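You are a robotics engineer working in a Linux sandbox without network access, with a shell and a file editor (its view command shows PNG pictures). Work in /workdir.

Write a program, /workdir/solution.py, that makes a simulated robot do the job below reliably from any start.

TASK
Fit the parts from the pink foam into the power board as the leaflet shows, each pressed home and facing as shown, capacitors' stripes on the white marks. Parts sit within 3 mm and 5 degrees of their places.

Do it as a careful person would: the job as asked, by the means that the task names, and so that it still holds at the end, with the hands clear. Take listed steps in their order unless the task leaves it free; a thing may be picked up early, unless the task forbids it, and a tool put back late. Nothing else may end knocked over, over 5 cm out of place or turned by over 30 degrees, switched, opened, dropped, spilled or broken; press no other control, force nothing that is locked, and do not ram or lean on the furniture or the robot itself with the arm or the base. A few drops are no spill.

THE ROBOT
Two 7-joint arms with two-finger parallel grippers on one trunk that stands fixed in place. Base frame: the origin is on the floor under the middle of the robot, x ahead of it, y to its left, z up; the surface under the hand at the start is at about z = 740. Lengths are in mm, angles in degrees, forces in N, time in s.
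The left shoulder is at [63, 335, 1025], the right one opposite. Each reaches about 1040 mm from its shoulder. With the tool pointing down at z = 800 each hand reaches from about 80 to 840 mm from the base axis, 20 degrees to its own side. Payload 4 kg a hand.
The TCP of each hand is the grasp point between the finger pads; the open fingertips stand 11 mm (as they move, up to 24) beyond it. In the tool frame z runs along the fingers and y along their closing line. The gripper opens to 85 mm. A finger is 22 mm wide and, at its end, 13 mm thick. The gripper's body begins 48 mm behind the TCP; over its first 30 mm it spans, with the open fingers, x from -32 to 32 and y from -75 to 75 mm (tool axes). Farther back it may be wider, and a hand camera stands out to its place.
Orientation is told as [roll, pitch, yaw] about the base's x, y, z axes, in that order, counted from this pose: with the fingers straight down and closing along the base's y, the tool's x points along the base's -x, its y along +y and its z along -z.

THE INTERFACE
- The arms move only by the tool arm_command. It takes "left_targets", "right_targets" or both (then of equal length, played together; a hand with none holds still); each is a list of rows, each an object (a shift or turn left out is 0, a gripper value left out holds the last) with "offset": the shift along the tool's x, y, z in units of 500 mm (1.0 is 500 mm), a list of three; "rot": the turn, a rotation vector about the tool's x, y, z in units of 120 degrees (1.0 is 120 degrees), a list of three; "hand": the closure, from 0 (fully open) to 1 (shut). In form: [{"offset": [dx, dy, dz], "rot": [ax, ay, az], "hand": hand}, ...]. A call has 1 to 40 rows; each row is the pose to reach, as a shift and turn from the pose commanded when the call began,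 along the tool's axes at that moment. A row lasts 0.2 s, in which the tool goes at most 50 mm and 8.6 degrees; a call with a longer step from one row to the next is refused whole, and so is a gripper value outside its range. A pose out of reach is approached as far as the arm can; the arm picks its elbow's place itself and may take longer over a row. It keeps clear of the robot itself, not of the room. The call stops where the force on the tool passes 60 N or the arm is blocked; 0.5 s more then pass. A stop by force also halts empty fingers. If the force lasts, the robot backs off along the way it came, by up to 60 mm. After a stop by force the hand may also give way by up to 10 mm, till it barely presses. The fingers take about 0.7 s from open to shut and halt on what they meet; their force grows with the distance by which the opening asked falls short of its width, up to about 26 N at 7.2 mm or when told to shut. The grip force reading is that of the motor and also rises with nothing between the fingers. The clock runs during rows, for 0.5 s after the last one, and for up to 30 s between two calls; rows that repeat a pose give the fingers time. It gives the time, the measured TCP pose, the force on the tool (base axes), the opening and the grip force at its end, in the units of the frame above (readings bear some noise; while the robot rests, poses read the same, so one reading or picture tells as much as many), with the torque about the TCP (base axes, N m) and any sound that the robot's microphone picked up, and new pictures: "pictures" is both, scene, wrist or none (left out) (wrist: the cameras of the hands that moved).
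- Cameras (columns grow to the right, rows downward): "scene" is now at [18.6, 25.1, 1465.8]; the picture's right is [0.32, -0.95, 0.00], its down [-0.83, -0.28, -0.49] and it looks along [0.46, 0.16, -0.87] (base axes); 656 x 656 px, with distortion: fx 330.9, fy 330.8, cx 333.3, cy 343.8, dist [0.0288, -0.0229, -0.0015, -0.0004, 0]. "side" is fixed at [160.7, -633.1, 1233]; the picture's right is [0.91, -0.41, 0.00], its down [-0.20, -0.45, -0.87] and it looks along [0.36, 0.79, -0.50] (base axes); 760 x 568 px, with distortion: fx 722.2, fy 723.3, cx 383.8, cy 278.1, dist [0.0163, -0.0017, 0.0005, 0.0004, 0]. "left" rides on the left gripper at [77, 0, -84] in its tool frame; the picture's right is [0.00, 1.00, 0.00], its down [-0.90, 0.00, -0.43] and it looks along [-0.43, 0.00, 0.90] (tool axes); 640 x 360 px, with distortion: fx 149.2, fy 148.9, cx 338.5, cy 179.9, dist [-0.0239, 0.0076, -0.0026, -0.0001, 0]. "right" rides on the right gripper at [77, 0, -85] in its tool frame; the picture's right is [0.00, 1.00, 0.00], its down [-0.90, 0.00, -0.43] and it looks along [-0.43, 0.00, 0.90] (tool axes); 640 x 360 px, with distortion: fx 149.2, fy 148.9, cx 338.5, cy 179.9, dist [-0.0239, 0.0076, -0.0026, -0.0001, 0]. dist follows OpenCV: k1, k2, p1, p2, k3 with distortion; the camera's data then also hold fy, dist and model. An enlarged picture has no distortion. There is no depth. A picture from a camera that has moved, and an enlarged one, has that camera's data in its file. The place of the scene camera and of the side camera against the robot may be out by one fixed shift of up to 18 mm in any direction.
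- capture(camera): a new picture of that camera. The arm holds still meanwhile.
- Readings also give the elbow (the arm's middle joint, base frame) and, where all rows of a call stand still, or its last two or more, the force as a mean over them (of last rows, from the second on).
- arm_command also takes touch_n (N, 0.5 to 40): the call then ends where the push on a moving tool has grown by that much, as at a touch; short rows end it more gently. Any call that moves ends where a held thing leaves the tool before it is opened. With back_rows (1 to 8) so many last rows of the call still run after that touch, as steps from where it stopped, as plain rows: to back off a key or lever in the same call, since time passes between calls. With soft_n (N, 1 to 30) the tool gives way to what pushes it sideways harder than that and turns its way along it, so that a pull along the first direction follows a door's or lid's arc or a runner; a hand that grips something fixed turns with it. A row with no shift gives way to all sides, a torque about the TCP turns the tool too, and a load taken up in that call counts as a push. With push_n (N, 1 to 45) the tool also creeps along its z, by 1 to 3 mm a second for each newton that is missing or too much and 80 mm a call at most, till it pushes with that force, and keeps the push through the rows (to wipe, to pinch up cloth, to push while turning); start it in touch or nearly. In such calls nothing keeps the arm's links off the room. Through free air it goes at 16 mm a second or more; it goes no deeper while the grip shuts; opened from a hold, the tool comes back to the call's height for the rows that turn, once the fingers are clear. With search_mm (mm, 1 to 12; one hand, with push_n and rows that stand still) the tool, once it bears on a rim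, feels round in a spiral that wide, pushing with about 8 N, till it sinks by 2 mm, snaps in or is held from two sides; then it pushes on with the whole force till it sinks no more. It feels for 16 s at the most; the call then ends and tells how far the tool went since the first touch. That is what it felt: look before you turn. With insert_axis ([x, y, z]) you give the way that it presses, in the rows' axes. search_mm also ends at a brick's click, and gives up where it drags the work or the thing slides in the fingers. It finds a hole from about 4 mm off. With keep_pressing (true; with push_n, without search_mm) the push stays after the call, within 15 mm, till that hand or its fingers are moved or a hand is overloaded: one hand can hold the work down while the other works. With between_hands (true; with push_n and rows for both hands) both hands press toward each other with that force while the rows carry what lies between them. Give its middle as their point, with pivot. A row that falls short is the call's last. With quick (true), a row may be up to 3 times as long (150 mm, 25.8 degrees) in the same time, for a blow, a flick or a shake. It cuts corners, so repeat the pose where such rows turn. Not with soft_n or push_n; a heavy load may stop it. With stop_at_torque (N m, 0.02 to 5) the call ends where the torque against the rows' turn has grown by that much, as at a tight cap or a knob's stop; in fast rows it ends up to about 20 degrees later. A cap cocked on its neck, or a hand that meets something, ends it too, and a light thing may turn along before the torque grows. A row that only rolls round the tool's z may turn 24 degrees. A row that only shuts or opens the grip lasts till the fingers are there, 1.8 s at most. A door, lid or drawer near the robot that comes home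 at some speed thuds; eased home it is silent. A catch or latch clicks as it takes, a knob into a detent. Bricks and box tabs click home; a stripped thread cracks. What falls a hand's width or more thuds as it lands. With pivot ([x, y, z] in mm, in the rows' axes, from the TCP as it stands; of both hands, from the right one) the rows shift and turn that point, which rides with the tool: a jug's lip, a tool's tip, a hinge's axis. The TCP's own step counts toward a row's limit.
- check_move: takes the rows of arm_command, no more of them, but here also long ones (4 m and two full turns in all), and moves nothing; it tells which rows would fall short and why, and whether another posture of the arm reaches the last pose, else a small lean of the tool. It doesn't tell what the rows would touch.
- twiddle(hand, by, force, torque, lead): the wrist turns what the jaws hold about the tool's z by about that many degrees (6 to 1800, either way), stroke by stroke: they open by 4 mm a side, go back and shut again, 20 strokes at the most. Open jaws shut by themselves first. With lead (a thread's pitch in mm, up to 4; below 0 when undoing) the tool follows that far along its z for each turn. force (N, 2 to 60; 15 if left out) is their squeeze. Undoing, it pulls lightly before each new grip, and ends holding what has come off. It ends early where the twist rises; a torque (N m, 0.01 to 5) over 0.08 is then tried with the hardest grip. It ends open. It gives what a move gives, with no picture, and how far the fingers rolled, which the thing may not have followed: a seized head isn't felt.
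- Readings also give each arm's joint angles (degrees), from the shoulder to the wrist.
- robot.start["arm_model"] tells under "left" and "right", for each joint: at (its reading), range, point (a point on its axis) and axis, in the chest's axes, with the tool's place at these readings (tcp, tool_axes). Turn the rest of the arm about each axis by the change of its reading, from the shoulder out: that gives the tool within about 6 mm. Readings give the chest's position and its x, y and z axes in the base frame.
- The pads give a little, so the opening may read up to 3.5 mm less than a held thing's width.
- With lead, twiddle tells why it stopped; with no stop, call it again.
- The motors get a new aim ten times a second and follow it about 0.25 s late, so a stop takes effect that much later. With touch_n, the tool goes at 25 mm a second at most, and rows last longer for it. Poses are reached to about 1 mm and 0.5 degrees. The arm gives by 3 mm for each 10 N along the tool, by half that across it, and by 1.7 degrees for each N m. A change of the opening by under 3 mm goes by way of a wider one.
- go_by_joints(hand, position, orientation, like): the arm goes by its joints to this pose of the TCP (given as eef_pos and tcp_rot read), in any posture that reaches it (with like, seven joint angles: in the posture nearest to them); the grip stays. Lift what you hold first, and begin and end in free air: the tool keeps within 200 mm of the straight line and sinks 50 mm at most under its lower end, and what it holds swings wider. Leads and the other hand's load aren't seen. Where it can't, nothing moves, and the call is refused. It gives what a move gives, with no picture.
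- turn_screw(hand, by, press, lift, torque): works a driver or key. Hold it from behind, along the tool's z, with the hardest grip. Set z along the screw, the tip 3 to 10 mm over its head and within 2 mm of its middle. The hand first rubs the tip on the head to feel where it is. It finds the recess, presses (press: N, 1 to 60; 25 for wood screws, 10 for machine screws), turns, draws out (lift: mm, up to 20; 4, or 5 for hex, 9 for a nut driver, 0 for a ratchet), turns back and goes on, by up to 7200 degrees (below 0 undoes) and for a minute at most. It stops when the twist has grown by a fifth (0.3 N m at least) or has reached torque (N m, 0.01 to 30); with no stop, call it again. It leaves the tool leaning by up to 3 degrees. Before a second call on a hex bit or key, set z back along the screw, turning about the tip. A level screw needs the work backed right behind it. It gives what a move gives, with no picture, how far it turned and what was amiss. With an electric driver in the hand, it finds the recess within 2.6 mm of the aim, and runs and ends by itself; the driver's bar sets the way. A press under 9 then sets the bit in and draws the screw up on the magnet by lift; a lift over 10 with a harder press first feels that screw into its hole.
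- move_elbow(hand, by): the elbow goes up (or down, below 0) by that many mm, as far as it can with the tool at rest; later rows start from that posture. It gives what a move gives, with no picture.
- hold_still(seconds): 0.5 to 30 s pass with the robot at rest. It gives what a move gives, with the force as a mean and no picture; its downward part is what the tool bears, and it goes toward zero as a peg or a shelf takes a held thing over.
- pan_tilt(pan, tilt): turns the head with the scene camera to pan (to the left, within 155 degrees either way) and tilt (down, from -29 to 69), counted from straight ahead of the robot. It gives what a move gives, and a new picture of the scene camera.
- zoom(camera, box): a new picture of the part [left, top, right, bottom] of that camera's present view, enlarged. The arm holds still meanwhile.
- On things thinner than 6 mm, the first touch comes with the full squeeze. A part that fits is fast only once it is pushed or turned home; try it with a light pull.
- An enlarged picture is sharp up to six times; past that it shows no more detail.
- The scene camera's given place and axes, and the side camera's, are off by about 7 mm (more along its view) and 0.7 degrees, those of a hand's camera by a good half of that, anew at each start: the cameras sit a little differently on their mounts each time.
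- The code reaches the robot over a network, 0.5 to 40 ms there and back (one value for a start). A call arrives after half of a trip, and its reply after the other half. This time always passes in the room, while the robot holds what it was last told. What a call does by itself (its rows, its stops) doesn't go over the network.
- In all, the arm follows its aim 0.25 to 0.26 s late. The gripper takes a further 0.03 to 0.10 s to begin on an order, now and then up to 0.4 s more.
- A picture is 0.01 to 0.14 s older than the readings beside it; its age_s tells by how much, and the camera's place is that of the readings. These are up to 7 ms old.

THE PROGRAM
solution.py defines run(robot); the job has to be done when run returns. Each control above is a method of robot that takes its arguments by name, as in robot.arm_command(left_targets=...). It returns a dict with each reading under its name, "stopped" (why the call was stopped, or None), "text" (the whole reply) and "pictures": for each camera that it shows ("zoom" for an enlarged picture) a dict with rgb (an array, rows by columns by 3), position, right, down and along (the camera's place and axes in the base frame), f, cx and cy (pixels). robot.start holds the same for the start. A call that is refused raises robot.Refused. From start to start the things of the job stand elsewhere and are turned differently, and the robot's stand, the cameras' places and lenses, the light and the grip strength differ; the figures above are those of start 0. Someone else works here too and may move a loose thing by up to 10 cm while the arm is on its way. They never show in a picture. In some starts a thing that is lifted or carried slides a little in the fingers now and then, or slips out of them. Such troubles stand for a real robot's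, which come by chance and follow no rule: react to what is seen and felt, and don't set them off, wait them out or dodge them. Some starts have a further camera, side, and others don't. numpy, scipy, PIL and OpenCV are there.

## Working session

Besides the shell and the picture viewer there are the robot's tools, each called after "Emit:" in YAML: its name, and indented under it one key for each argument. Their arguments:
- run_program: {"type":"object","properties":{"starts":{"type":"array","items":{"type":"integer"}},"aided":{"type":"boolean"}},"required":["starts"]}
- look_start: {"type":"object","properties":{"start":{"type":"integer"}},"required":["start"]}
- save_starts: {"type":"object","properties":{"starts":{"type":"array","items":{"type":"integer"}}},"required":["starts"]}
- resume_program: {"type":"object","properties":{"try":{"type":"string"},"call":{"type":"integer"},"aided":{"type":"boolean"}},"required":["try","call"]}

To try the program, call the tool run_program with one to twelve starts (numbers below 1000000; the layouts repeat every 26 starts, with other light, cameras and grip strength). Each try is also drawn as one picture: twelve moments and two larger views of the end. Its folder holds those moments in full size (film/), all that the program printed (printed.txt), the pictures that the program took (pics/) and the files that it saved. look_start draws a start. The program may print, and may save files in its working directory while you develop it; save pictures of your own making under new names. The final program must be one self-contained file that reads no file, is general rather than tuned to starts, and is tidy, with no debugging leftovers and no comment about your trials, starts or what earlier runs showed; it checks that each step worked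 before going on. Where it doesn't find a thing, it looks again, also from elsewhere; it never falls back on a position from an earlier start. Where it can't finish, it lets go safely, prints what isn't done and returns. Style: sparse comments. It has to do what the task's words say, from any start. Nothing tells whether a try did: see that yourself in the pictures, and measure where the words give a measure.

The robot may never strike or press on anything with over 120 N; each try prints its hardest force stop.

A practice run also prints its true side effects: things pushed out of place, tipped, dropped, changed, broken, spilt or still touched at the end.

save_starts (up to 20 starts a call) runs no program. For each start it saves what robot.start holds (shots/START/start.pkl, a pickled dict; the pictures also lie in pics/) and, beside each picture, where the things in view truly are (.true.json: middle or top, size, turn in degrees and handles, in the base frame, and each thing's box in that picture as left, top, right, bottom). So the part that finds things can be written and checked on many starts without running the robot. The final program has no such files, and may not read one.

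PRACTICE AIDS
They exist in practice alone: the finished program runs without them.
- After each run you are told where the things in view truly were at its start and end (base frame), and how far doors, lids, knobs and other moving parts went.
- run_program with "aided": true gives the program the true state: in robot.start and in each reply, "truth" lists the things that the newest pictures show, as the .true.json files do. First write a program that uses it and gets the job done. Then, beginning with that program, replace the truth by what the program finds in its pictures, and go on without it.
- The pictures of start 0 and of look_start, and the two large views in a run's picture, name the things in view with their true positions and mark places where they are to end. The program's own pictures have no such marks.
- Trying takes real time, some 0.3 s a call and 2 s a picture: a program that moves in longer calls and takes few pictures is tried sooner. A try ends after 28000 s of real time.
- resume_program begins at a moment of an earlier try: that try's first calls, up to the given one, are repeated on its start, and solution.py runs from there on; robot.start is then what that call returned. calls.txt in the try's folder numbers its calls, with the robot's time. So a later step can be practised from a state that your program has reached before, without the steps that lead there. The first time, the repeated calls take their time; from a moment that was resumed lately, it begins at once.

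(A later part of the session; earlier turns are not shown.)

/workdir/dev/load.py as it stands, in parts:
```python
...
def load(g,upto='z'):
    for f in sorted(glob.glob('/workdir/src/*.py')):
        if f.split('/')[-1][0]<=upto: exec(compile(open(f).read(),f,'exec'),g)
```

```bash
cd /workdir && for f in dev/exp_survey.py dev/spy.py dev/load.py dev/off.py dev/data.py dev/data2.py dev/t10.py solution.py; do echo "#### $f"; cat $f; done; ls runs | tail -40; du -sh runs; df -h /workdir | tail -1
```

```text
#### dev/exp_survey.py
import sys; sys.path.insert(0,'/workdir/dev')
import load, spy; load.load(globals(),'d')
def told(p): return Pose(p['position'],np.array([p['right'],p['down'],p['along']]).T)
def run(robot):
    robot=spy.Spy(robot); b=Body(robot); A,B=b.right,b.left
    mount={a:a.pose.inv()@told(robot.start['pictures'][a.side]) for a in b.arms}
    def zoom(arm,P,z,sq=False):
        k=robot.start['pictures'][arm.side]; H,W=k['rgb'].shape[:2]
        q=(arm.pose@mount[arm]).inv()(P); u,v=k['cx']+k['f']*q[0]/q[2],k['cy']+k['f']*q[1]/q[2]; w,h=W/z/2,H/z/2
        if sq: h=w
        u=np.clip(u,w,W-w); v=np.clip(v,h,H-h)
        r=robot.zoom(camera=arm.side,box=[int(u-w),int(v-h),int(u+w),int(v+h)]); robot.log(r['pictures']['zoom']['rgb'].shape,r['pictures']['zoom']['f'])
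    def eye(arm,e,yaw,pitch=0):
        to=unit((arm.chain.shoulder-e)*[1,1,0])
        for pull in range(0,300,20):
            t=upright([0,0,0],yaw,pitch); t.p=e+pull*to-t.R@mount[arm].p
            if arm.chain.posture(t) is None: continue
            rows,q=arm.route([t])
            robot.log('pull',pull,rows is None)
            if rows is None: b.jump(arm,t,arm.chain.posture(t))
            else: b.play({arm:rows},rest=1)
            return True
        robot.log('cannot',e,yaw,pitch)
    T=robot.start['truth']
    if isinstance(T,dict): T=T['things']
    F=np.array([t for t in T if 'rect' in t['name']][0]['centre'])*[1,1,0]+[-15,-20,740]
    O=np.array([t for t in T if 'board' in t['name']][0]['centre'])*[1,1,0]+[0,0,769]
    def survey(arm,dx,dy):
        robot.tag='survey'
        eye(arm,F+[dx,dy,300],0)
        k=robot.start['pictures'][arm.side]
        for v in (-1.12,-0.42):
            for u in (-1.3,-0.04):
                x,y=k['cx']+k['f']*u,max(0,k['cy']+k['f']*v)
                robot.zoom(camera=arm.side,box=[int(x),int(y),int(x)+200,int(y)+112])
    b.line(B,upright([380,400,1000],0))
    for dx,dy in((40,-250),(-140,-250),(-140,-20),(40,-20)): survey(A,dx,dy)
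    def calib(arm,C,views):
        robot.tag='cal'+arm.side
        for yaw,pitch,h,back in views:
            if eye(arm,C+h*Z-back*(turn(Z,yaw)@X),yaw,pitch): zoom(arm,C,2.6)
    calib(A,F+13*Z,[(0,0,230,0),(0,-25,190,90),(-60,22,220,-50),(-120,0,230,0),(-180,20,220,-50),(-90,-25,190,90)])
    b.play({A:A.route([upright([380,-400,1000],0)])[0]})
    for dx,dy in((-140,200),(40,200)): survey(B,dx,dy)
    calib(B,O,[(0,0,230,0),(0,-25,200,90),(60,25,230,-70),(120,0,230,0),(180,20,230,-60),(90,-25,200,90)])
#### dev/spy.py
"""Development wrapper: logs every call."""
import pickle, time, numpy as np
class Spy:
    def __init__(s,robot):
        s.r=robot; s.start=robot.start; s.Refused=robot.Refused; s.n=0; s.tag=None; s.f=open('log.txt','a'); s.t0=time.time(); s.truth=robot.start.get('truth')
        with open('start.pkl','wb') as f: pickle.dump(robot.start,f)
    def log(s,*a): print(*a,file=s.f,flush=True)
    def __getattr__(s,name):
        fn=getattr(s.r,name)
        def call(**kw):
            t=time.time()
            try: r=fn(**kw)
            except s.Refused as e:
                s.log('REFUSED',name,e); raise
            s.n+=1; s.truth=r.get('truth',s.truth)
            rec={k:v for k,v in r.items() if k!='pictures'}
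            rec['pics']={c:{k:v for k,v in p.items() if k!='rgb'} for c,p in r['pictures'].items()}
            rec.update(n=s.n,name=name,kw={k:v for k,v in kw.items() if not k.endswith('targets')},tag=s.tag)
            with open('recs.pkl','ab') as f: pickle.dump(rec,f)
            ex=[l[:150] for l in r['text'].split('\n') if not l.startswith(('left_','right_','chest','head','clock','left joints','right joints'))]
            o=''
            for h in('left','right'):
                if h+'_targets' in kw or kw.get('hand')==h:
                    o+=f" {h[0].upper()}{len(kw.get(h+'_targets',[]))} {r[h+'_eef_pos']} {r[h+'_tcp_rot']} F{r.get(h+'_mean force',r[h+'_ft_force'])} w{r[h+'_width']}"
            if name=='zoom': ex=[kw['camera']]
            s.log(f"#{s.n} {name[:4]} t={r.get('clock','')} rt={time.time()-s.t0:.0f}",o,{k:v for k,v in kw.items() if k.endswith(('_n','_mm'))} or '',*ex)
            return r
        return call
#### dev/load.py
import glob
def load(g,upto='z'):
    for f in sorted(glob.glob('/workdir/src/*.py')):
        if f.split('/')[-1][0]<=upto: exec(compile(open(f).read(),f,'exec'),g)
#### dev/off.py
import pickle, glob, cv2, numpy as np, sys
sys.path.insert(0,'/workdir/dev')
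np.set_printoptions(precision=2,suppress=True,linewidth=160)
def recs(d):
    out=[]
    with open(f'/workdir/runs/{d}/recs.pkl','rb') as f:
        while True:
            try: out.append(pickle.load(f))
            except EOFError: break
    return out
def pics(d,tag=None,load=True):
    out=[]; R=recs(d); files={}
    for c in ('zoom','left','right','scene'):
        n=sum(c in r['pics'] for r in R)
        fs=sorted(glob.glob(f'/workdir/runs/{d}/pics/*_{c}.png'),key=lambda f:int(f.split('/')[-1].split('_')[0]))
        files[c]=fs[len(fs)-n:]
    for r in R:
        for c,p in r['pics'].items():
            if c not in files: continue
            f=files[c].pop(0)
            if tag and r['tag']!=tag: continue
            p=dict(p); p['file']=f; p['rec']=r; p['cam']=r['kw'].get('camera',c)
            if load: p['rgb']=cv2.imread(f)[...,::-1].copy()
            out.append(p)
    return out
def mont(name,ims,cols,rgb=True):
    h=max(i.shape[0] for i in ims); w=max(i.shape[1] for i in ims); rows=-(-len(ims)//cols)
    M=np.zeros((rows*h,cols*w,3),np.uint8)
    for k,i in enumerate(ims):
        if i.ndim==2: i=np.dstack([i]*3)
        M[k//cols*h:k//cols*h+i.shape[0],k%cols*w:k%cols*w+i.shape[1]]=i
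    cv2.imwrite(f'/workdir/pics/{name}.png',M[...,::-1] if rgb else M)
#### dev/data.py
import sys; sys.path.insert(0,'/workdir/dev')
from off import *
import load, time
load.load(globals())
def truth(d):
    T=pickle.load(open(f'/workdir/runs/{d}/start.pkl','rb'))['truth']
    return T['things'] if isinstance(T,dict) else T
def views(d,tag,lenses):
    out=[]
    for p in pics(d,tag):
        v=View(p,lenses[p['cam']]); v.rec=p['rec']; v.cam=p['cam']; out.append(v)
    return out
S12=[1,2,9,10,13,15,16,19,20,21,22,24]
def setup(s,run='012'):
    d=f'{run}_start{s}'; T=truth(d)
    F=np.array([t for t in T if 'rect' in t['name']][0]['centre'])*[1,1,0]+[-15,-20,753]
    O=np.array([t for t in T if 'board' in t['name']][0]['centre'])*[1,1,0]+[0,0,769]
    L={'left':Lens(),'right':Lens()}
    try: X_=pickle.load(open(f'/tmp/lens{run}_{s}.pkl','rb'))
    except Exception:
        X_={}
        for c,C,g in(('right',F,pinkish),('left',O,printed_board)):
            z=calibrate(views(d,'cal'+c,L)+[v for v in views(d,'survey',L) if v.cam==c],C,g); print(c,z,L[c].report); X_[c]=(L[c].fix.p,L[c].fix.R,L[c].gain,z)
        pickle.dump(X_,open(f'/tmp/lens{run}_{s}.pkl','wb'))
    for c in L: L[c].fix=Pose(*X_[c][:2]); L[c].gain=X_[c][2]
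    F[2]=X_['right'][3]; O[2]=X_['left'][3]
    return d,T,L,F,O
NAMES={('mains connector',14):'AC',('output connector',22):'DC',('film capacitor',24):'C4',('mains capacitor',22):'CX',('rectifier',26):'BD',('relay',20):'RY',('electrolytic capacitor',16):'C2',('electrolytic capacitor',13):'C3',('line choke',26):'LF',('standby transformer',23):'T2'}
def key(t): return NAMES.get((t['name'],int(t['size'][0])))
def overlay(view,kind,pose,reach=None,size=250,extra=(),centre=None):
    reach=reach or kind.radius*1.15
    w=Window(view.pose.p,pose(kind.middle) if centre is None else centre,reach,reach/(size//2)*0.9999); 
    im=cv2.warpPerspective(view.rgb,view.matrix[:,:3]@w.to_ray,(w.size,)*2,flags=cv2.INTER_CUBIC|cv2.WARP_INVERSE_MAP)
    near,owner,normal=w.draw([s.placed(pose) for s in kind.solids]+list(extra))
    e=np.zeros(near.shape,bool)
    for a,b in((np.s_[1:],np.s_[:-1]),(np.s_[:,1:],np.s_[:,:-1])):
        e[a]|=(owner[a]!=owner[b])|((owner[a]>=0)&((normal[a]*normal[b]).sum(-1)<0.8))
    im[e]=(im[e]*0.4+np.array([255,0,255])*0.6).astype(np.uint8)
    return im
def text(im,t,y=12): cv2.putText(im,t,(2,y),0,0.42,(0,0,0),3); cv2.putText(im,t,(2,y),0,0.42,(255,255,255),1); return im
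#### dev/data2.py
from data import *
def rpose(r,s): return Pose(r[s+'_eef_pos'],Rotation.from_euler('xyz',r[s+'_tcp_rot'],degrees=True).as_matrix()@TOOL_DOWN)
def cviews(d,tag,L):
    R=recs(d); last=None; st={}
    for r in R:
        if r.get('left_eef_pos') is not None: last=r
        st[r['n']]=last
    V=views(d,tag,L)
    for v in V:
        r=st[v.rec['n']]; v.covers=[s.placed(rpose(r,h)) for h in('left','right') for s in hand_solids(r[h+'_width'])]
    return V
def sviews(d,L):
    V=cviews(d,'survey',L); P=pics(d,'survey'); out=[]
    for k in range(0,len(V),4):
        v=View(stitch(P[k:k+4]),V[k].lens,V[k].covers); v.cam=V[k].cam; out.append(v)
    return out
def mosaic(V,g,z):
    acc=np.zeros(g.shape+(3,)); w=np.zeros(g.shape)
    for v in V:
        f=v.flatten(v.rgb.astype(np.float32),g,z); m=v.flatten((~v.silhouette(v.covers,5)).astype(np.float32),g,z)>.99
        ww=m*np.exp(-np.linalg.norm(g.points(740)-v.pose.p,axis=-1)/8); acc+=f*ww[...,None]; w+=ww
    return (acc/np.maximum(w,1e-99)[...,None]).astype(np.uint8)
def up(im): return np.rot90(im,1)[:,::-1].copy()
KEY={k:n for n,k in KINDS.items()}
def bench(s):
    d,T,L,F,O=setup(s); V=sviews(d,L); C=cviews(d,'calright',L); D=cviews(d,'calleft',L)
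    foam,size=find_face([(v,1) for v in V],pinkish,F[2]); board,bs=find_face([(v,1) for v in V+D],orange,O[2])
    b=Bench(foam,size,board); b.place_board(D); b.bs=bs
    return b,V,T
#### dev/t10.py
from data2 import *
for s in map(int,sys.argv[1:]):
    t0=time.time(); b,V,T=bench(s); t1=time.time()
    tb=[t for t in T if 'board' in t['name']][0]
    sv=Survey(b,V); sv.find_parts(); sv.map_obstacles(); t2=t3=time.time()
    print(s,'foam',b.foam.p,'%.1f'%heading(b.foam.R[:,0]),b.foam_size,'board',b.board.p-tb['centre'],'%.1f'%wrap(heading(b.board.R[:,0])-tb['yaw']),b.bs,'t %.1f %.1f %.1f'%(t1-t0,t2-t1,t3-t2))
    out=[]
    for p in b.loose:
        c=p.pose(p.kind.middle-[0,0,3]); tt=[t for t in T if key(t)==KEY[p.kind]]
        e=min([np.linalg.norm(c-t['centre']) for t in tt],default=-1)
        out.append('%s %.2f%s'%(KEY[p.kind],p.score,' e%.0f'%e if e>12 else ''))
    print('  ',len(b.loose),len(sv.tries),', '.join(out))
    rej=sorted([(p.score,KEY[p.kind]) for p in sv.tries if p not in b.loose and not any(p.overlaps(o) for o in b.loose)],reverse=True)[:6]
    print('   rejected',' '.join('%s %.2f'%(k,sc) for sc,k in rej))
    g=Grid(b.foam.p+[0,60,0],(300,480),1.0); im=mosaic(V,g,748)
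    for p in b.loose:
        cv2.polylines(im,[cv2.convexHull(((p.hull.corners[:,:2]-g.low)/g.step).astype(np.int32))],True,(255,0,255),1)
    im=up(im)
    for p in b.loose:
        c=(p.middle[:2]-g.low)/g.step; cv2.putText(im,KEY[p.kind],(int(g.shape[0]-c[1])+12,int(g.shape[1]-c[0])-8),0,.45,(255,255,255),1)
    h=up(np.clip((b.relief()-b.table)*1.5,0,255).astype(np.uint8))
    mont(f's{s}',[im,h],2)
    pickle.dump(dict(foam=(b.foam.p,b.foam.R),size=b.foam_size,board=(b.board.p,b.board.R),tall=b.tall,bare=b.bare,parts=[(KEY[p.kind],p.pose.p,p.pose.R) for p in b.loose]),open(f'/tmp/bench{s}.pkl','wb'))
#### solution.py
import sys; sys.path.insert(0,'/workdir/dev')
import load, spy; load.load(globals(),'d')
def told(p): return Pose(p['position'],np.array([p['right'],p['down'],p['along']]).T)
def run(robot):
    robot=spy.Spy(robot); b=Body(robot); A,B=b.right,b.left
    mount={a:a.pose.inv()@told(robot.start['pictures'][a.side]) for a in b.arms}
    def zoom(arm,P,z,sq=False):
        k=robot.start['pictures'][arm.side]; H,W=k['rgb'].shape[:2]
        q=(arm.pose@mount[arm]).inv()(P); u,v=k['cx']+k['f']*q[0]/q[2],k['cy']+k['f']*q[1]/q[2]; w,h=W/z/2,H/z/2
        if sq: h=w
        u=np.clip(u,w,W-w); v=np.clip(v,h,H-h)
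        r=robot.zoom(camera=arm.side,box=[int(u-w),int(v-h),int(u+w),int(v+h)]); robot.log(r['pictures']['zoom']['rgb'].shape,r['pictures']['zoom']['f'])
    def eye(arm,e,yaw,pitch=0):
        to=unit((arm.chain.shoulder-e)*[1,1,0])
        for pull in range(0,300,20):
            t=upright([0,0,0],yaw,pitch); t.p=e+pull*to-t.R@mount[arm].p
            if arm.chain.posture(t) is None: continue
            rows,q=arm.route([t])
            robot.log('pull',pull,rows is None)
            if rows is None: b.jump(arm,t,arm.chain.posture(t))
            else: b.play({arm:rows},rest=1)
            return True
        robot.log('cannot',e,yaw,pitch)
    T=robot.start['truth']
    if isinstance(T,dict): T=T['things']
    F=np.array([t for t in T if 'rect' in t['name']][0]['centre'])*[1,1,0]+[-15,-20,740]
    O=np.array([t for t in T if 'board' in t['name']][0]['centre'])*[1,1,0]+[0,0,769]
    b.line(B,upright([380,400,1000],0))
    st=int(__import__('os').getcwd().split('start')[-1])
    P={10:dict(T1=(234,-228,762),HSs=(469,4,765),HS=(303,73,748),C1=(513,-272,755),LF=(501,-151,749),T2=(226,87,751),DC=(512,-344,745),AC=(361,-285,745),C2=(353,-129,765)),
       20:dict(T2=(526,-73,762)),1:dict(T1=(455,-407,762),AC=(531,-140,747),LF=(272,-174,749),T2=(487,23,751)),13:dict(DC=(527,-99,758))}[st]
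    for name,p in P.items():
        robot.tag=name; p=np.array(p,float)
        for yaw,pitch,h,back in((0,0,160,0),(0,-25,100,170),(-90,-25,100,170),(-180,-25,100,170),(-270,-25,100,170)):
            if yaw==-180 and p[0]>F[0]+60: h,back,pitch=150,110,-10
            e=p+h*Z-back*(turn(Z,yaw)@X); t=upright([0,0,0],yaw,pitch); t.p=e-t.R@mount[A].p
            q=A.chain.posture(t)
            if q is None: robot.log('skip',name,yaw); continue
            b.line(A,A.aim.moved(50*Z)); rows,_=A.route([t.moved(50*Z),t])
            if rows is None:
                q=A.chain.posture(t.moved(60*Z))
                if q is None: continue
                b.jump(A,t.moved(60*Z),q); b.line(A,t,rest=1)
            else: b.play({A:rows},rest=1)
            zoom(A,p,5.9)
006_start1
007_start1
008_start27
008_start53
009_start1
010_start27
011_start1
011_start9
012_start1
012_start10
012_start13
012_start15
012_start16
012_start19
012_start2
012_start20
012_start21
012_start22
012_start24
012_start9
013_start1
013_start10
013_start20
377M	runs
/dev/vda        252G  2.0G   80G   3% /
```

View /workdir/start0/pics/000_scene.png

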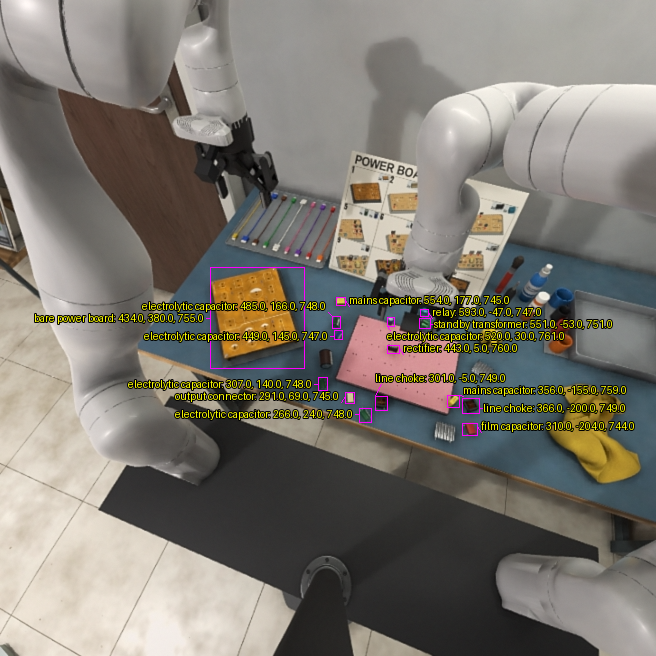

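View /workdir/start0/pics/000_side.png

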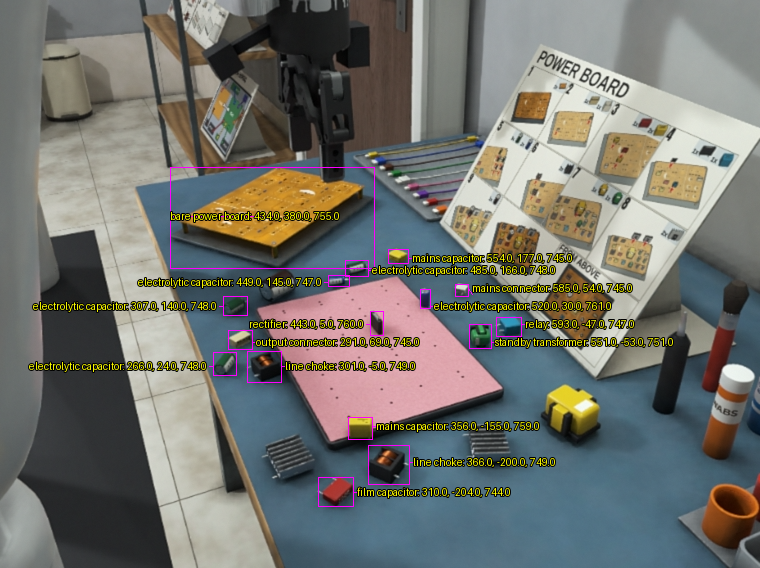

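```bash
cd /workdir && cat > /tmp/lay.py <<'E'
import json,glob,pickle,numpy as np
for s in range(26):
    T={}
    for f in glob.glob(f'shots/{s}/pics/*.true.json'):
        j=json.load(open(f)); j=j['things'] if isinstance(j,dict) else j
        for t in j: T[(t['name'],tuple(t['centre']))]=t
    T=list(T.values())
    b=[t for t in T if 'board' in t['name']][0]; r=[t for t in T if 'rect' in t['name']]
    st=pickle.load(open(f'shots/{s}/start.pkl','rb'))
    rc=np.array(r[0]['centre']) if r else np.zeros(3)
    print(s,'board',b['centre'],b['yaw'],'rect',rc,r[0].get('yaw') if r else '', 'dL %.0f dR %.0f'%(np.hypot(*(rc[:2]-[63,335])),np.hypot(*(rc[:2]-[63,-335]))),'L',st['left_eef_pos'],'R',st['right_eef_pos'],st['chest position'][2],'side' in st['pictures'])
print(st.keys()); print(st['arm_model']['left'])
E
python3 /tmp/lay.py; ls /tmp/bench*.pkl /tmp/lens*.pkl; cat runs/010_start27/log.txt | cut -c1-260 | tail -50
```

```text
0 board [434.0, 380.0, 755.0] -143.0 rect [443.   5. 760.] -90.0 dL 503 dR 510 L [507.9, 367.8, 1051.6] R [376.2, -5.1, 986.0] 1024.8 True
1 board [507.0, 209.0, 755.0] 87.0 rect [ 443. -145.  760.] -90.0 dL 612 dR 425 L [526.3, 135.5, 997.7] R [503.7, -373.4, 1000.9] 1024.8 True
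2 board [459.0, 258.0, 755.0] 74.0 rect [443. -95. 760.] -90.0 dL 574 dR 449 L [443.8, 119.7, 1087.9] R [479.6, -256.0, 1072.8] 1024.9 True
3 board [423.0, 320.0, 755.0] -173.0 rect [443. -45. 760.] -90.0 dL 537 dR 478 L [495.8, 222.8, 990.2] R [509.4, -189.3, 1017.8] 1024.7 True
4 board [459.0, 293.0, 755.0] 95.0 rect [493. -95. 760.] -90.0 dL 608 dR 492 L [492.4, 229.3, 1007.5] R [433.1, -155.3, 1049.8] 1024.8 True
5 board [455.0, 186.0, 755.0] -84.0 rect [ 443. -145.  760.] -90.0 dL 612 dR 425 L [500.5, 212.2, 1016.5] R [479.2, -256.4, 1032.7] 1024.7 True
6 board [373.0, 259.0, 755.0] -88.0 rect [393. -45. 760.] -90.0 dL 503 dR 439 L [426.3, 172.5, 1058.8] R [523.9, -143.5, 1011.9] 1024.6 True
7 board [409.0, 297.0, 755.0] -174.0 rect [393. -45. 760.] -90.0 dL 503 dR 439 L [478.0, 258.7, 1086.2] R [513.6, -177.2, 1044.9] 1025.0 True
8 board [400.0, 240.0, 755.0] -16.0 rect [393. -95. 760.] -90.0 dL 542 dR 408 L [510.8, 185.6, 1041.7] R [427.1, -170.9, 1093.1] 1024.8 True
9 board [661.0, 229.0, 755.0] -72.0 rect [ 643. -145.  760.] -90.0 dL 753 dR 610 L [489.2, 237.0, 1020.7] R [486.5, -242.8, 1001.0] 1024.7 True
10 board [348.0, 244.0, 755.0] 0.0 rect [393. -95. 760.] -90.0 dL 542 dR 408 L [452.3, 83.6, 1059.8] R [533.2, -373.2, 1024.3] 1024.8 True
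11 board [353.0, 250.0, 755.0] -107.0 rect [393. -95. 760.] -90.0 dL 542 dR 408 L [482.3, 250.3, 995.2] R [491.7, -231.7, 990.3] 1024.9 True
12 board [486.0, 295.0, 755.0] 161.0 rect [493. -95. 760.] -90.0 dL 608 dR 492 L [499.2, 214.2, 1055.4] R [442.5, -125.0, 1044.3] 1024.8 True
13 board [420.0, 337.0, 755.0] -90.0 rect [443.   5. 760.] -90.0 dL 503 dR 510 L [485.3, 397.0, 1062.0] R [446.9, -108.8, 1056.5] 1024.7 True
14 board [493.0, 188.0, 755.0] -1.0 rect [493. -45. 760.] -90.0 dL 574 dR 519 L [522.4, 149.4, 993.1] R [422.6, -182.0, 1088.4] 1024.8 True
15 board [532.0, 276.0, 755.0] -178.0 rect [493.   5. 760.] -90.0 dL 542 dR 548 L [489.1, 236.5, 994.2] R [445.5, -113.8, 1047.6] 1024.7 True
16 board [562.0, 257.0, 755.0] -113.0 rect [593. -95. 760.] -90.0 dL 682 dR 582 L [495.7, 222.6, 986.7] R [479.4, -256.5, 1047.3] 1024.8 True
17 board [417.0, 298.0, 755.0] -90.0 rect [443. -45. 760.] -90.0 dL 537 dR 478 L [485.4, 317.6, 1035.1] R [513.5, -178.2, 1025.7] 1024.8 True
18 board [423.0, 250.0, 755.0] -90.0 rect [443. -45. 760.] -90.0 dL 537 dR 478 L [482.0, 250.9, 1054.4] R [495.1, -223.6, 996.0] 1024.7 True
19 board [565.0, 333.0, 755.0] 102.0 rect [543. -45. 760.] -90.0 dL 612 dR 561 L [490.8, 300.0, 1068.7] R [528.3, -127.2, 1022.7] 1024.7 True
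20 board [414.0, 175.0, 755.0] -88.0 rect [ 444. -145.  760.] -89.0 dL 613 dR 426 L [506.4, 196.9, 989.0] R [518.6, -162.5, 1013.6] 1024.8 True
21 board [440.0, 300.0, 755.0] -96.0 rect [393. -95. 760.] -90.0 dL 542 dR 408 L [510.0, 187.6, 990.0] R [481.3, -252.6, 1019.9] 1024.8 True
22 board [487.0, 248.0, 755.0] 66.0 rect [494. -95. 760.] -90.0 dL 609 dR 493 L [433.2, 154.2, 1093.6] R [495.2, -224.5, 1017.1] 1024.7 True
23 board [504.0, 301.0, 755.0] 98.0 rect [493. -95. 760.] -90.0 dL 608 dR 492 L [446.3, 110.2, 1080.5] R [500.0, -285.3, 1030.7] 1024.8 True
24 board [407.0, 124.0, 755.0] -88.0 rect [ 443. -195.  760.] -90.0 dL 652 dR 405 L [375.6, 17.7, 995.4] R [519.4, -417.1, 1003.6] 1024.7 True
25 board [465.0, 327.0, 755.0] 110.0 rect [443. -45. 760.] -90.0 dL 537 dR 478 L [515.1, 173.2, 1007.1] R [499.0, -215.4, 989.7] 1024.8 True
dict_keys(['stopped', 'text', 'clock', 'left_eef_pos', 'left_tcp_rot', 'left_ft_force', 'left_wrist_torque', 'left_width', 'left_finger_force', 'left_joint angles', 'left_elbow', 'right_eef_pos', 'right_tcp_rot', 'right_ft_force', 'right_wrist_torque', 'right_width', 'right_finger_force', 'right_joint angles', 'right_elbow', 'chest position', 'chest axes', 'head pan, tilt', 'pictures', 'arm_model'])
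{'at': [-5.13, 30.66, -39.95, 80.01, 19.68, 76.37, 144.52], 'range': [[-175.0, 175.0], [-126.0, 126.0], [-175.0, 175.0], [2.0, 145.0], [-175.0, 175.0], [-117.0, 117.0], [-175.0, 175.0]], 'point': [[60.0, 330.0, -128.4], [59.5, 335.4, 0.0], [165.8, 351.3, 181.0], [269.6, 355.7, 364.0], [431.5, 233.0, 317.0], [515.2, 173.1, 292.0], [515.1, 173.0, 124.5]], 'axis': [[0.0, 0.0, -1.0], [-0.0894, 0.996, 0.0], [0.5079, 0.0456, 0.8602], [0.4816, 0.813, -0.3274], [0.7915, -0.5638, -0.2358], [0.5802, 0.8145, -0.0001], [-0.0001, 0.0, -1.0]], 'slides': [False, False, False, False, False, False, False], 'tcp': [515.1, 173.0, -17.5], 'tool_axes': [[-1.0, -0.0003, 0.0001], [-0.0003, 1.0, 0.0], [-0.0001, 0.0, -1.0]]}
/tmp/bench1.pkl
/tmp/bench10.pkl
/tmp/bench13.pkl
/tmp/bench15.pkl
/tmp/bench16.pkl
/tmp/bench19.pkl
/tmp/bench2.pkl
/tmp/bench20.pkl
/tmp/bench21.pkl
/tmp/bench22.pkl
/tmp/bench24.pkl
/tmp/bench9.pkl
/tmp/lens012_1.pkl
/tmp/lens012_10.pkl
/tmp/lens012_13.pkl
/tmp/lens012_15.pkl
/tmp/lens012_16.pkl
/tmp/lens012_19.pkl
/tmp/lens012_2.pkl
/tmp/lens012_20.pkl
/tmp/lens012_21.pkl
/tmp/lens012_22.pkl
/tmp/lens012_24.pkl
/tmp/lens012_9.pkl
#40 arm_ t=53.0 rt=66  R5 [293.2, 88.5, 765.0] [0.1, -0.1, -140.8] F[0.1, 0.2, 0.3] w33.9 
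#41 zoom t= rt=67   right
#42 arm_ t=54.2 rt=69  R2 [293.2, 88.5, 765.1] [0.1, -0.1, -140.8] F[0.05, -0.06, 0.05] w21.9 
#43 zoom t= rt=70   right
#44 arm_ t=55.1 rt=71  R2 [293.4, 88.9, 825.9] [0.1, 0.0, -140.8] F[-0.2, -0.6, 0.1] w21.9 
  pred [-13.  47.  -9. 109. -47.  55. -52.]
#45 arm_ t=59.7 rt=76  R20 [434.1, -162.3, 820.8] [20.6, -43.3, 75.8] F[-0.4, 0.18, 0.04] w21.9 
  got  [-12.1  46.5  -7.6 109.1 -48.   55.7 -51. ]
  pred [ -4.  54. -46.  97. -21.  31. 166.]
#46 arm_ t=63.1 rt=80  L14 [446.7, -79.9, 872.1] [-44.8, 14.7, -0.1] F[0.01, 0.09, 0.03] w20.3 
  got  [ -5.9  55.5 -50.3  97.3 -12.7  30.3 159.7]
#47 zoom t= rt=81   right
#48 zoom t= rt=82   left
#49 zoom t= rt=83   side
#50 arm_ t=64.1 rt=85  L2 [438.3, -113.0, 841.1] [-44.7, 14.8, -0.1] F[-1.1, -0.3, 0.1] w20.3 
#51 arm_ t=65.4 rt=86  L4 [436.4, -122.9, 830.9] [-44.8, 14.7, -0.1] F[0.2, -0.3, 0.2] w20.3 
#52 zoom t= rt=87   right
#53 zoom t= rt=88   left
#54 zoom t= rt=89   side
#55 arm_ t=66.8 rt=91  L3 [436.4, -122.8, 831.1] [-44.8, 14.8, 0.0] F[0.29, 0.14, 0.19] w9.8 
A force [ 0.03 -0.26 -0.41] [ 434.1 -162.2  820.7]
#56 zoom t= rt=92   left
#57 arm_ t=67.9 rt=93  R2 [434.1, -162.3, 820.7] [20.5, -43.3, 75.9] F[-0.01, 0.08, 0.14] w36.0 
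#58 arm_ t=68.8 rt=94  R2 [438.7, -183.1, 842.1] [20.5, -43.3, 75.9] F[0.2, 0.0, -0.7] w36.0 
#59 zoom t= rt=95   right
#60 zoom t= rt=96   left
#61 zoom t= rt=97   side
#62 arm_ t=69.8 rt=99  R2 [449.6, -227.3, 881.8] [20.4, -43.3, 75.9] F[1.3, -0.3, -0.8] w36.0 
  pred [ 12.  32.  14. 106. -11.  44. 101.]
#63 arm_ t=72.8 rt=102  L12 [492.0, 314.1, 844.3] [0.2, -0.2, 87.2] F[0.1, -1.0, -1.5] w9.8 
  got  [ 11.3  31.5  13.2 106.1  -9.6  43.6  99.9]
#64 arm_ t=74.3 rt=105  L5 [492.5, 313.8, 809.8] [0.1, -0.2, 87.1] F[0.4, 1.3, -0.2] w9.8 
#65 zoom t= rt=106   left
#66 arm_ t=77.3 rt=110  L3 [492.3, 313.4, 801.5] [0.1, -0.1, 87.4] F[-1.43, -0.16, 6.92] w9.8 {'push_n': 15, 'search_mm': 3} the left tool went since the first touch: [-0.1, 0.0, -4.2] heard: snap stopped in row 3 (left hand): it sank and bears again, or is he
7, 1342.7]
left joints allow a turn about the tool's z of: [140.0, -330.0]
the left tool went since the first touch: [-0.1, 0.0, -4.2]
chest position: [0.0, -0.1, 1024.9]
chest axes: [[1.0, 0.0, 0.0], [0.0, 1.0, 0.0], [0.0, 0.0, 1.0]]
head pan, tilt: [-1.6, 66.7]
heard: snap
stopped in row 3 (left hand): it sank and bears again, or is held from two sides; the commanded pose is now the measured one [ 0.5 -0.4 -1.1]
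#67 zoom t= rt=111   left
#68 arm_ t=78.4 rt=113  L2 [492.2, 313.4, 801.4] [0.1, -0.1, 87.4] F[-0.09, -0.01, 0.17] w17.8 
#69 arm_ t=79.3 rt=114  L2 [493.2, 313.7, 819.8] [0.1, -0.1, 87.3] F[-1.3, 0.9, 0.0] w17.8 
#70 zoom t= rt=115   left
#71 arm_ t=80.3 rt=116  L1 [493.1, 313.7, 819.7] [0.1, -0.1, 87.3] F[-0.18, 0.46, 0.02] w0.0 
#72 arm_ t=82.2 rt=118  L7 [493.4, 313.1, 806.6] [0.0, -0.1, 87.4] F[-1.5, -0.4, 8.2] w0.0 {'touch_n': 10}
top 13.36364791498329
#73 arm_ t=83.1 rt=119  L2 [491.5, 313.5, 877.3] [0.0, 0.0, 87.3] F[0.1, 0.1, -1.1] w0.0 
```

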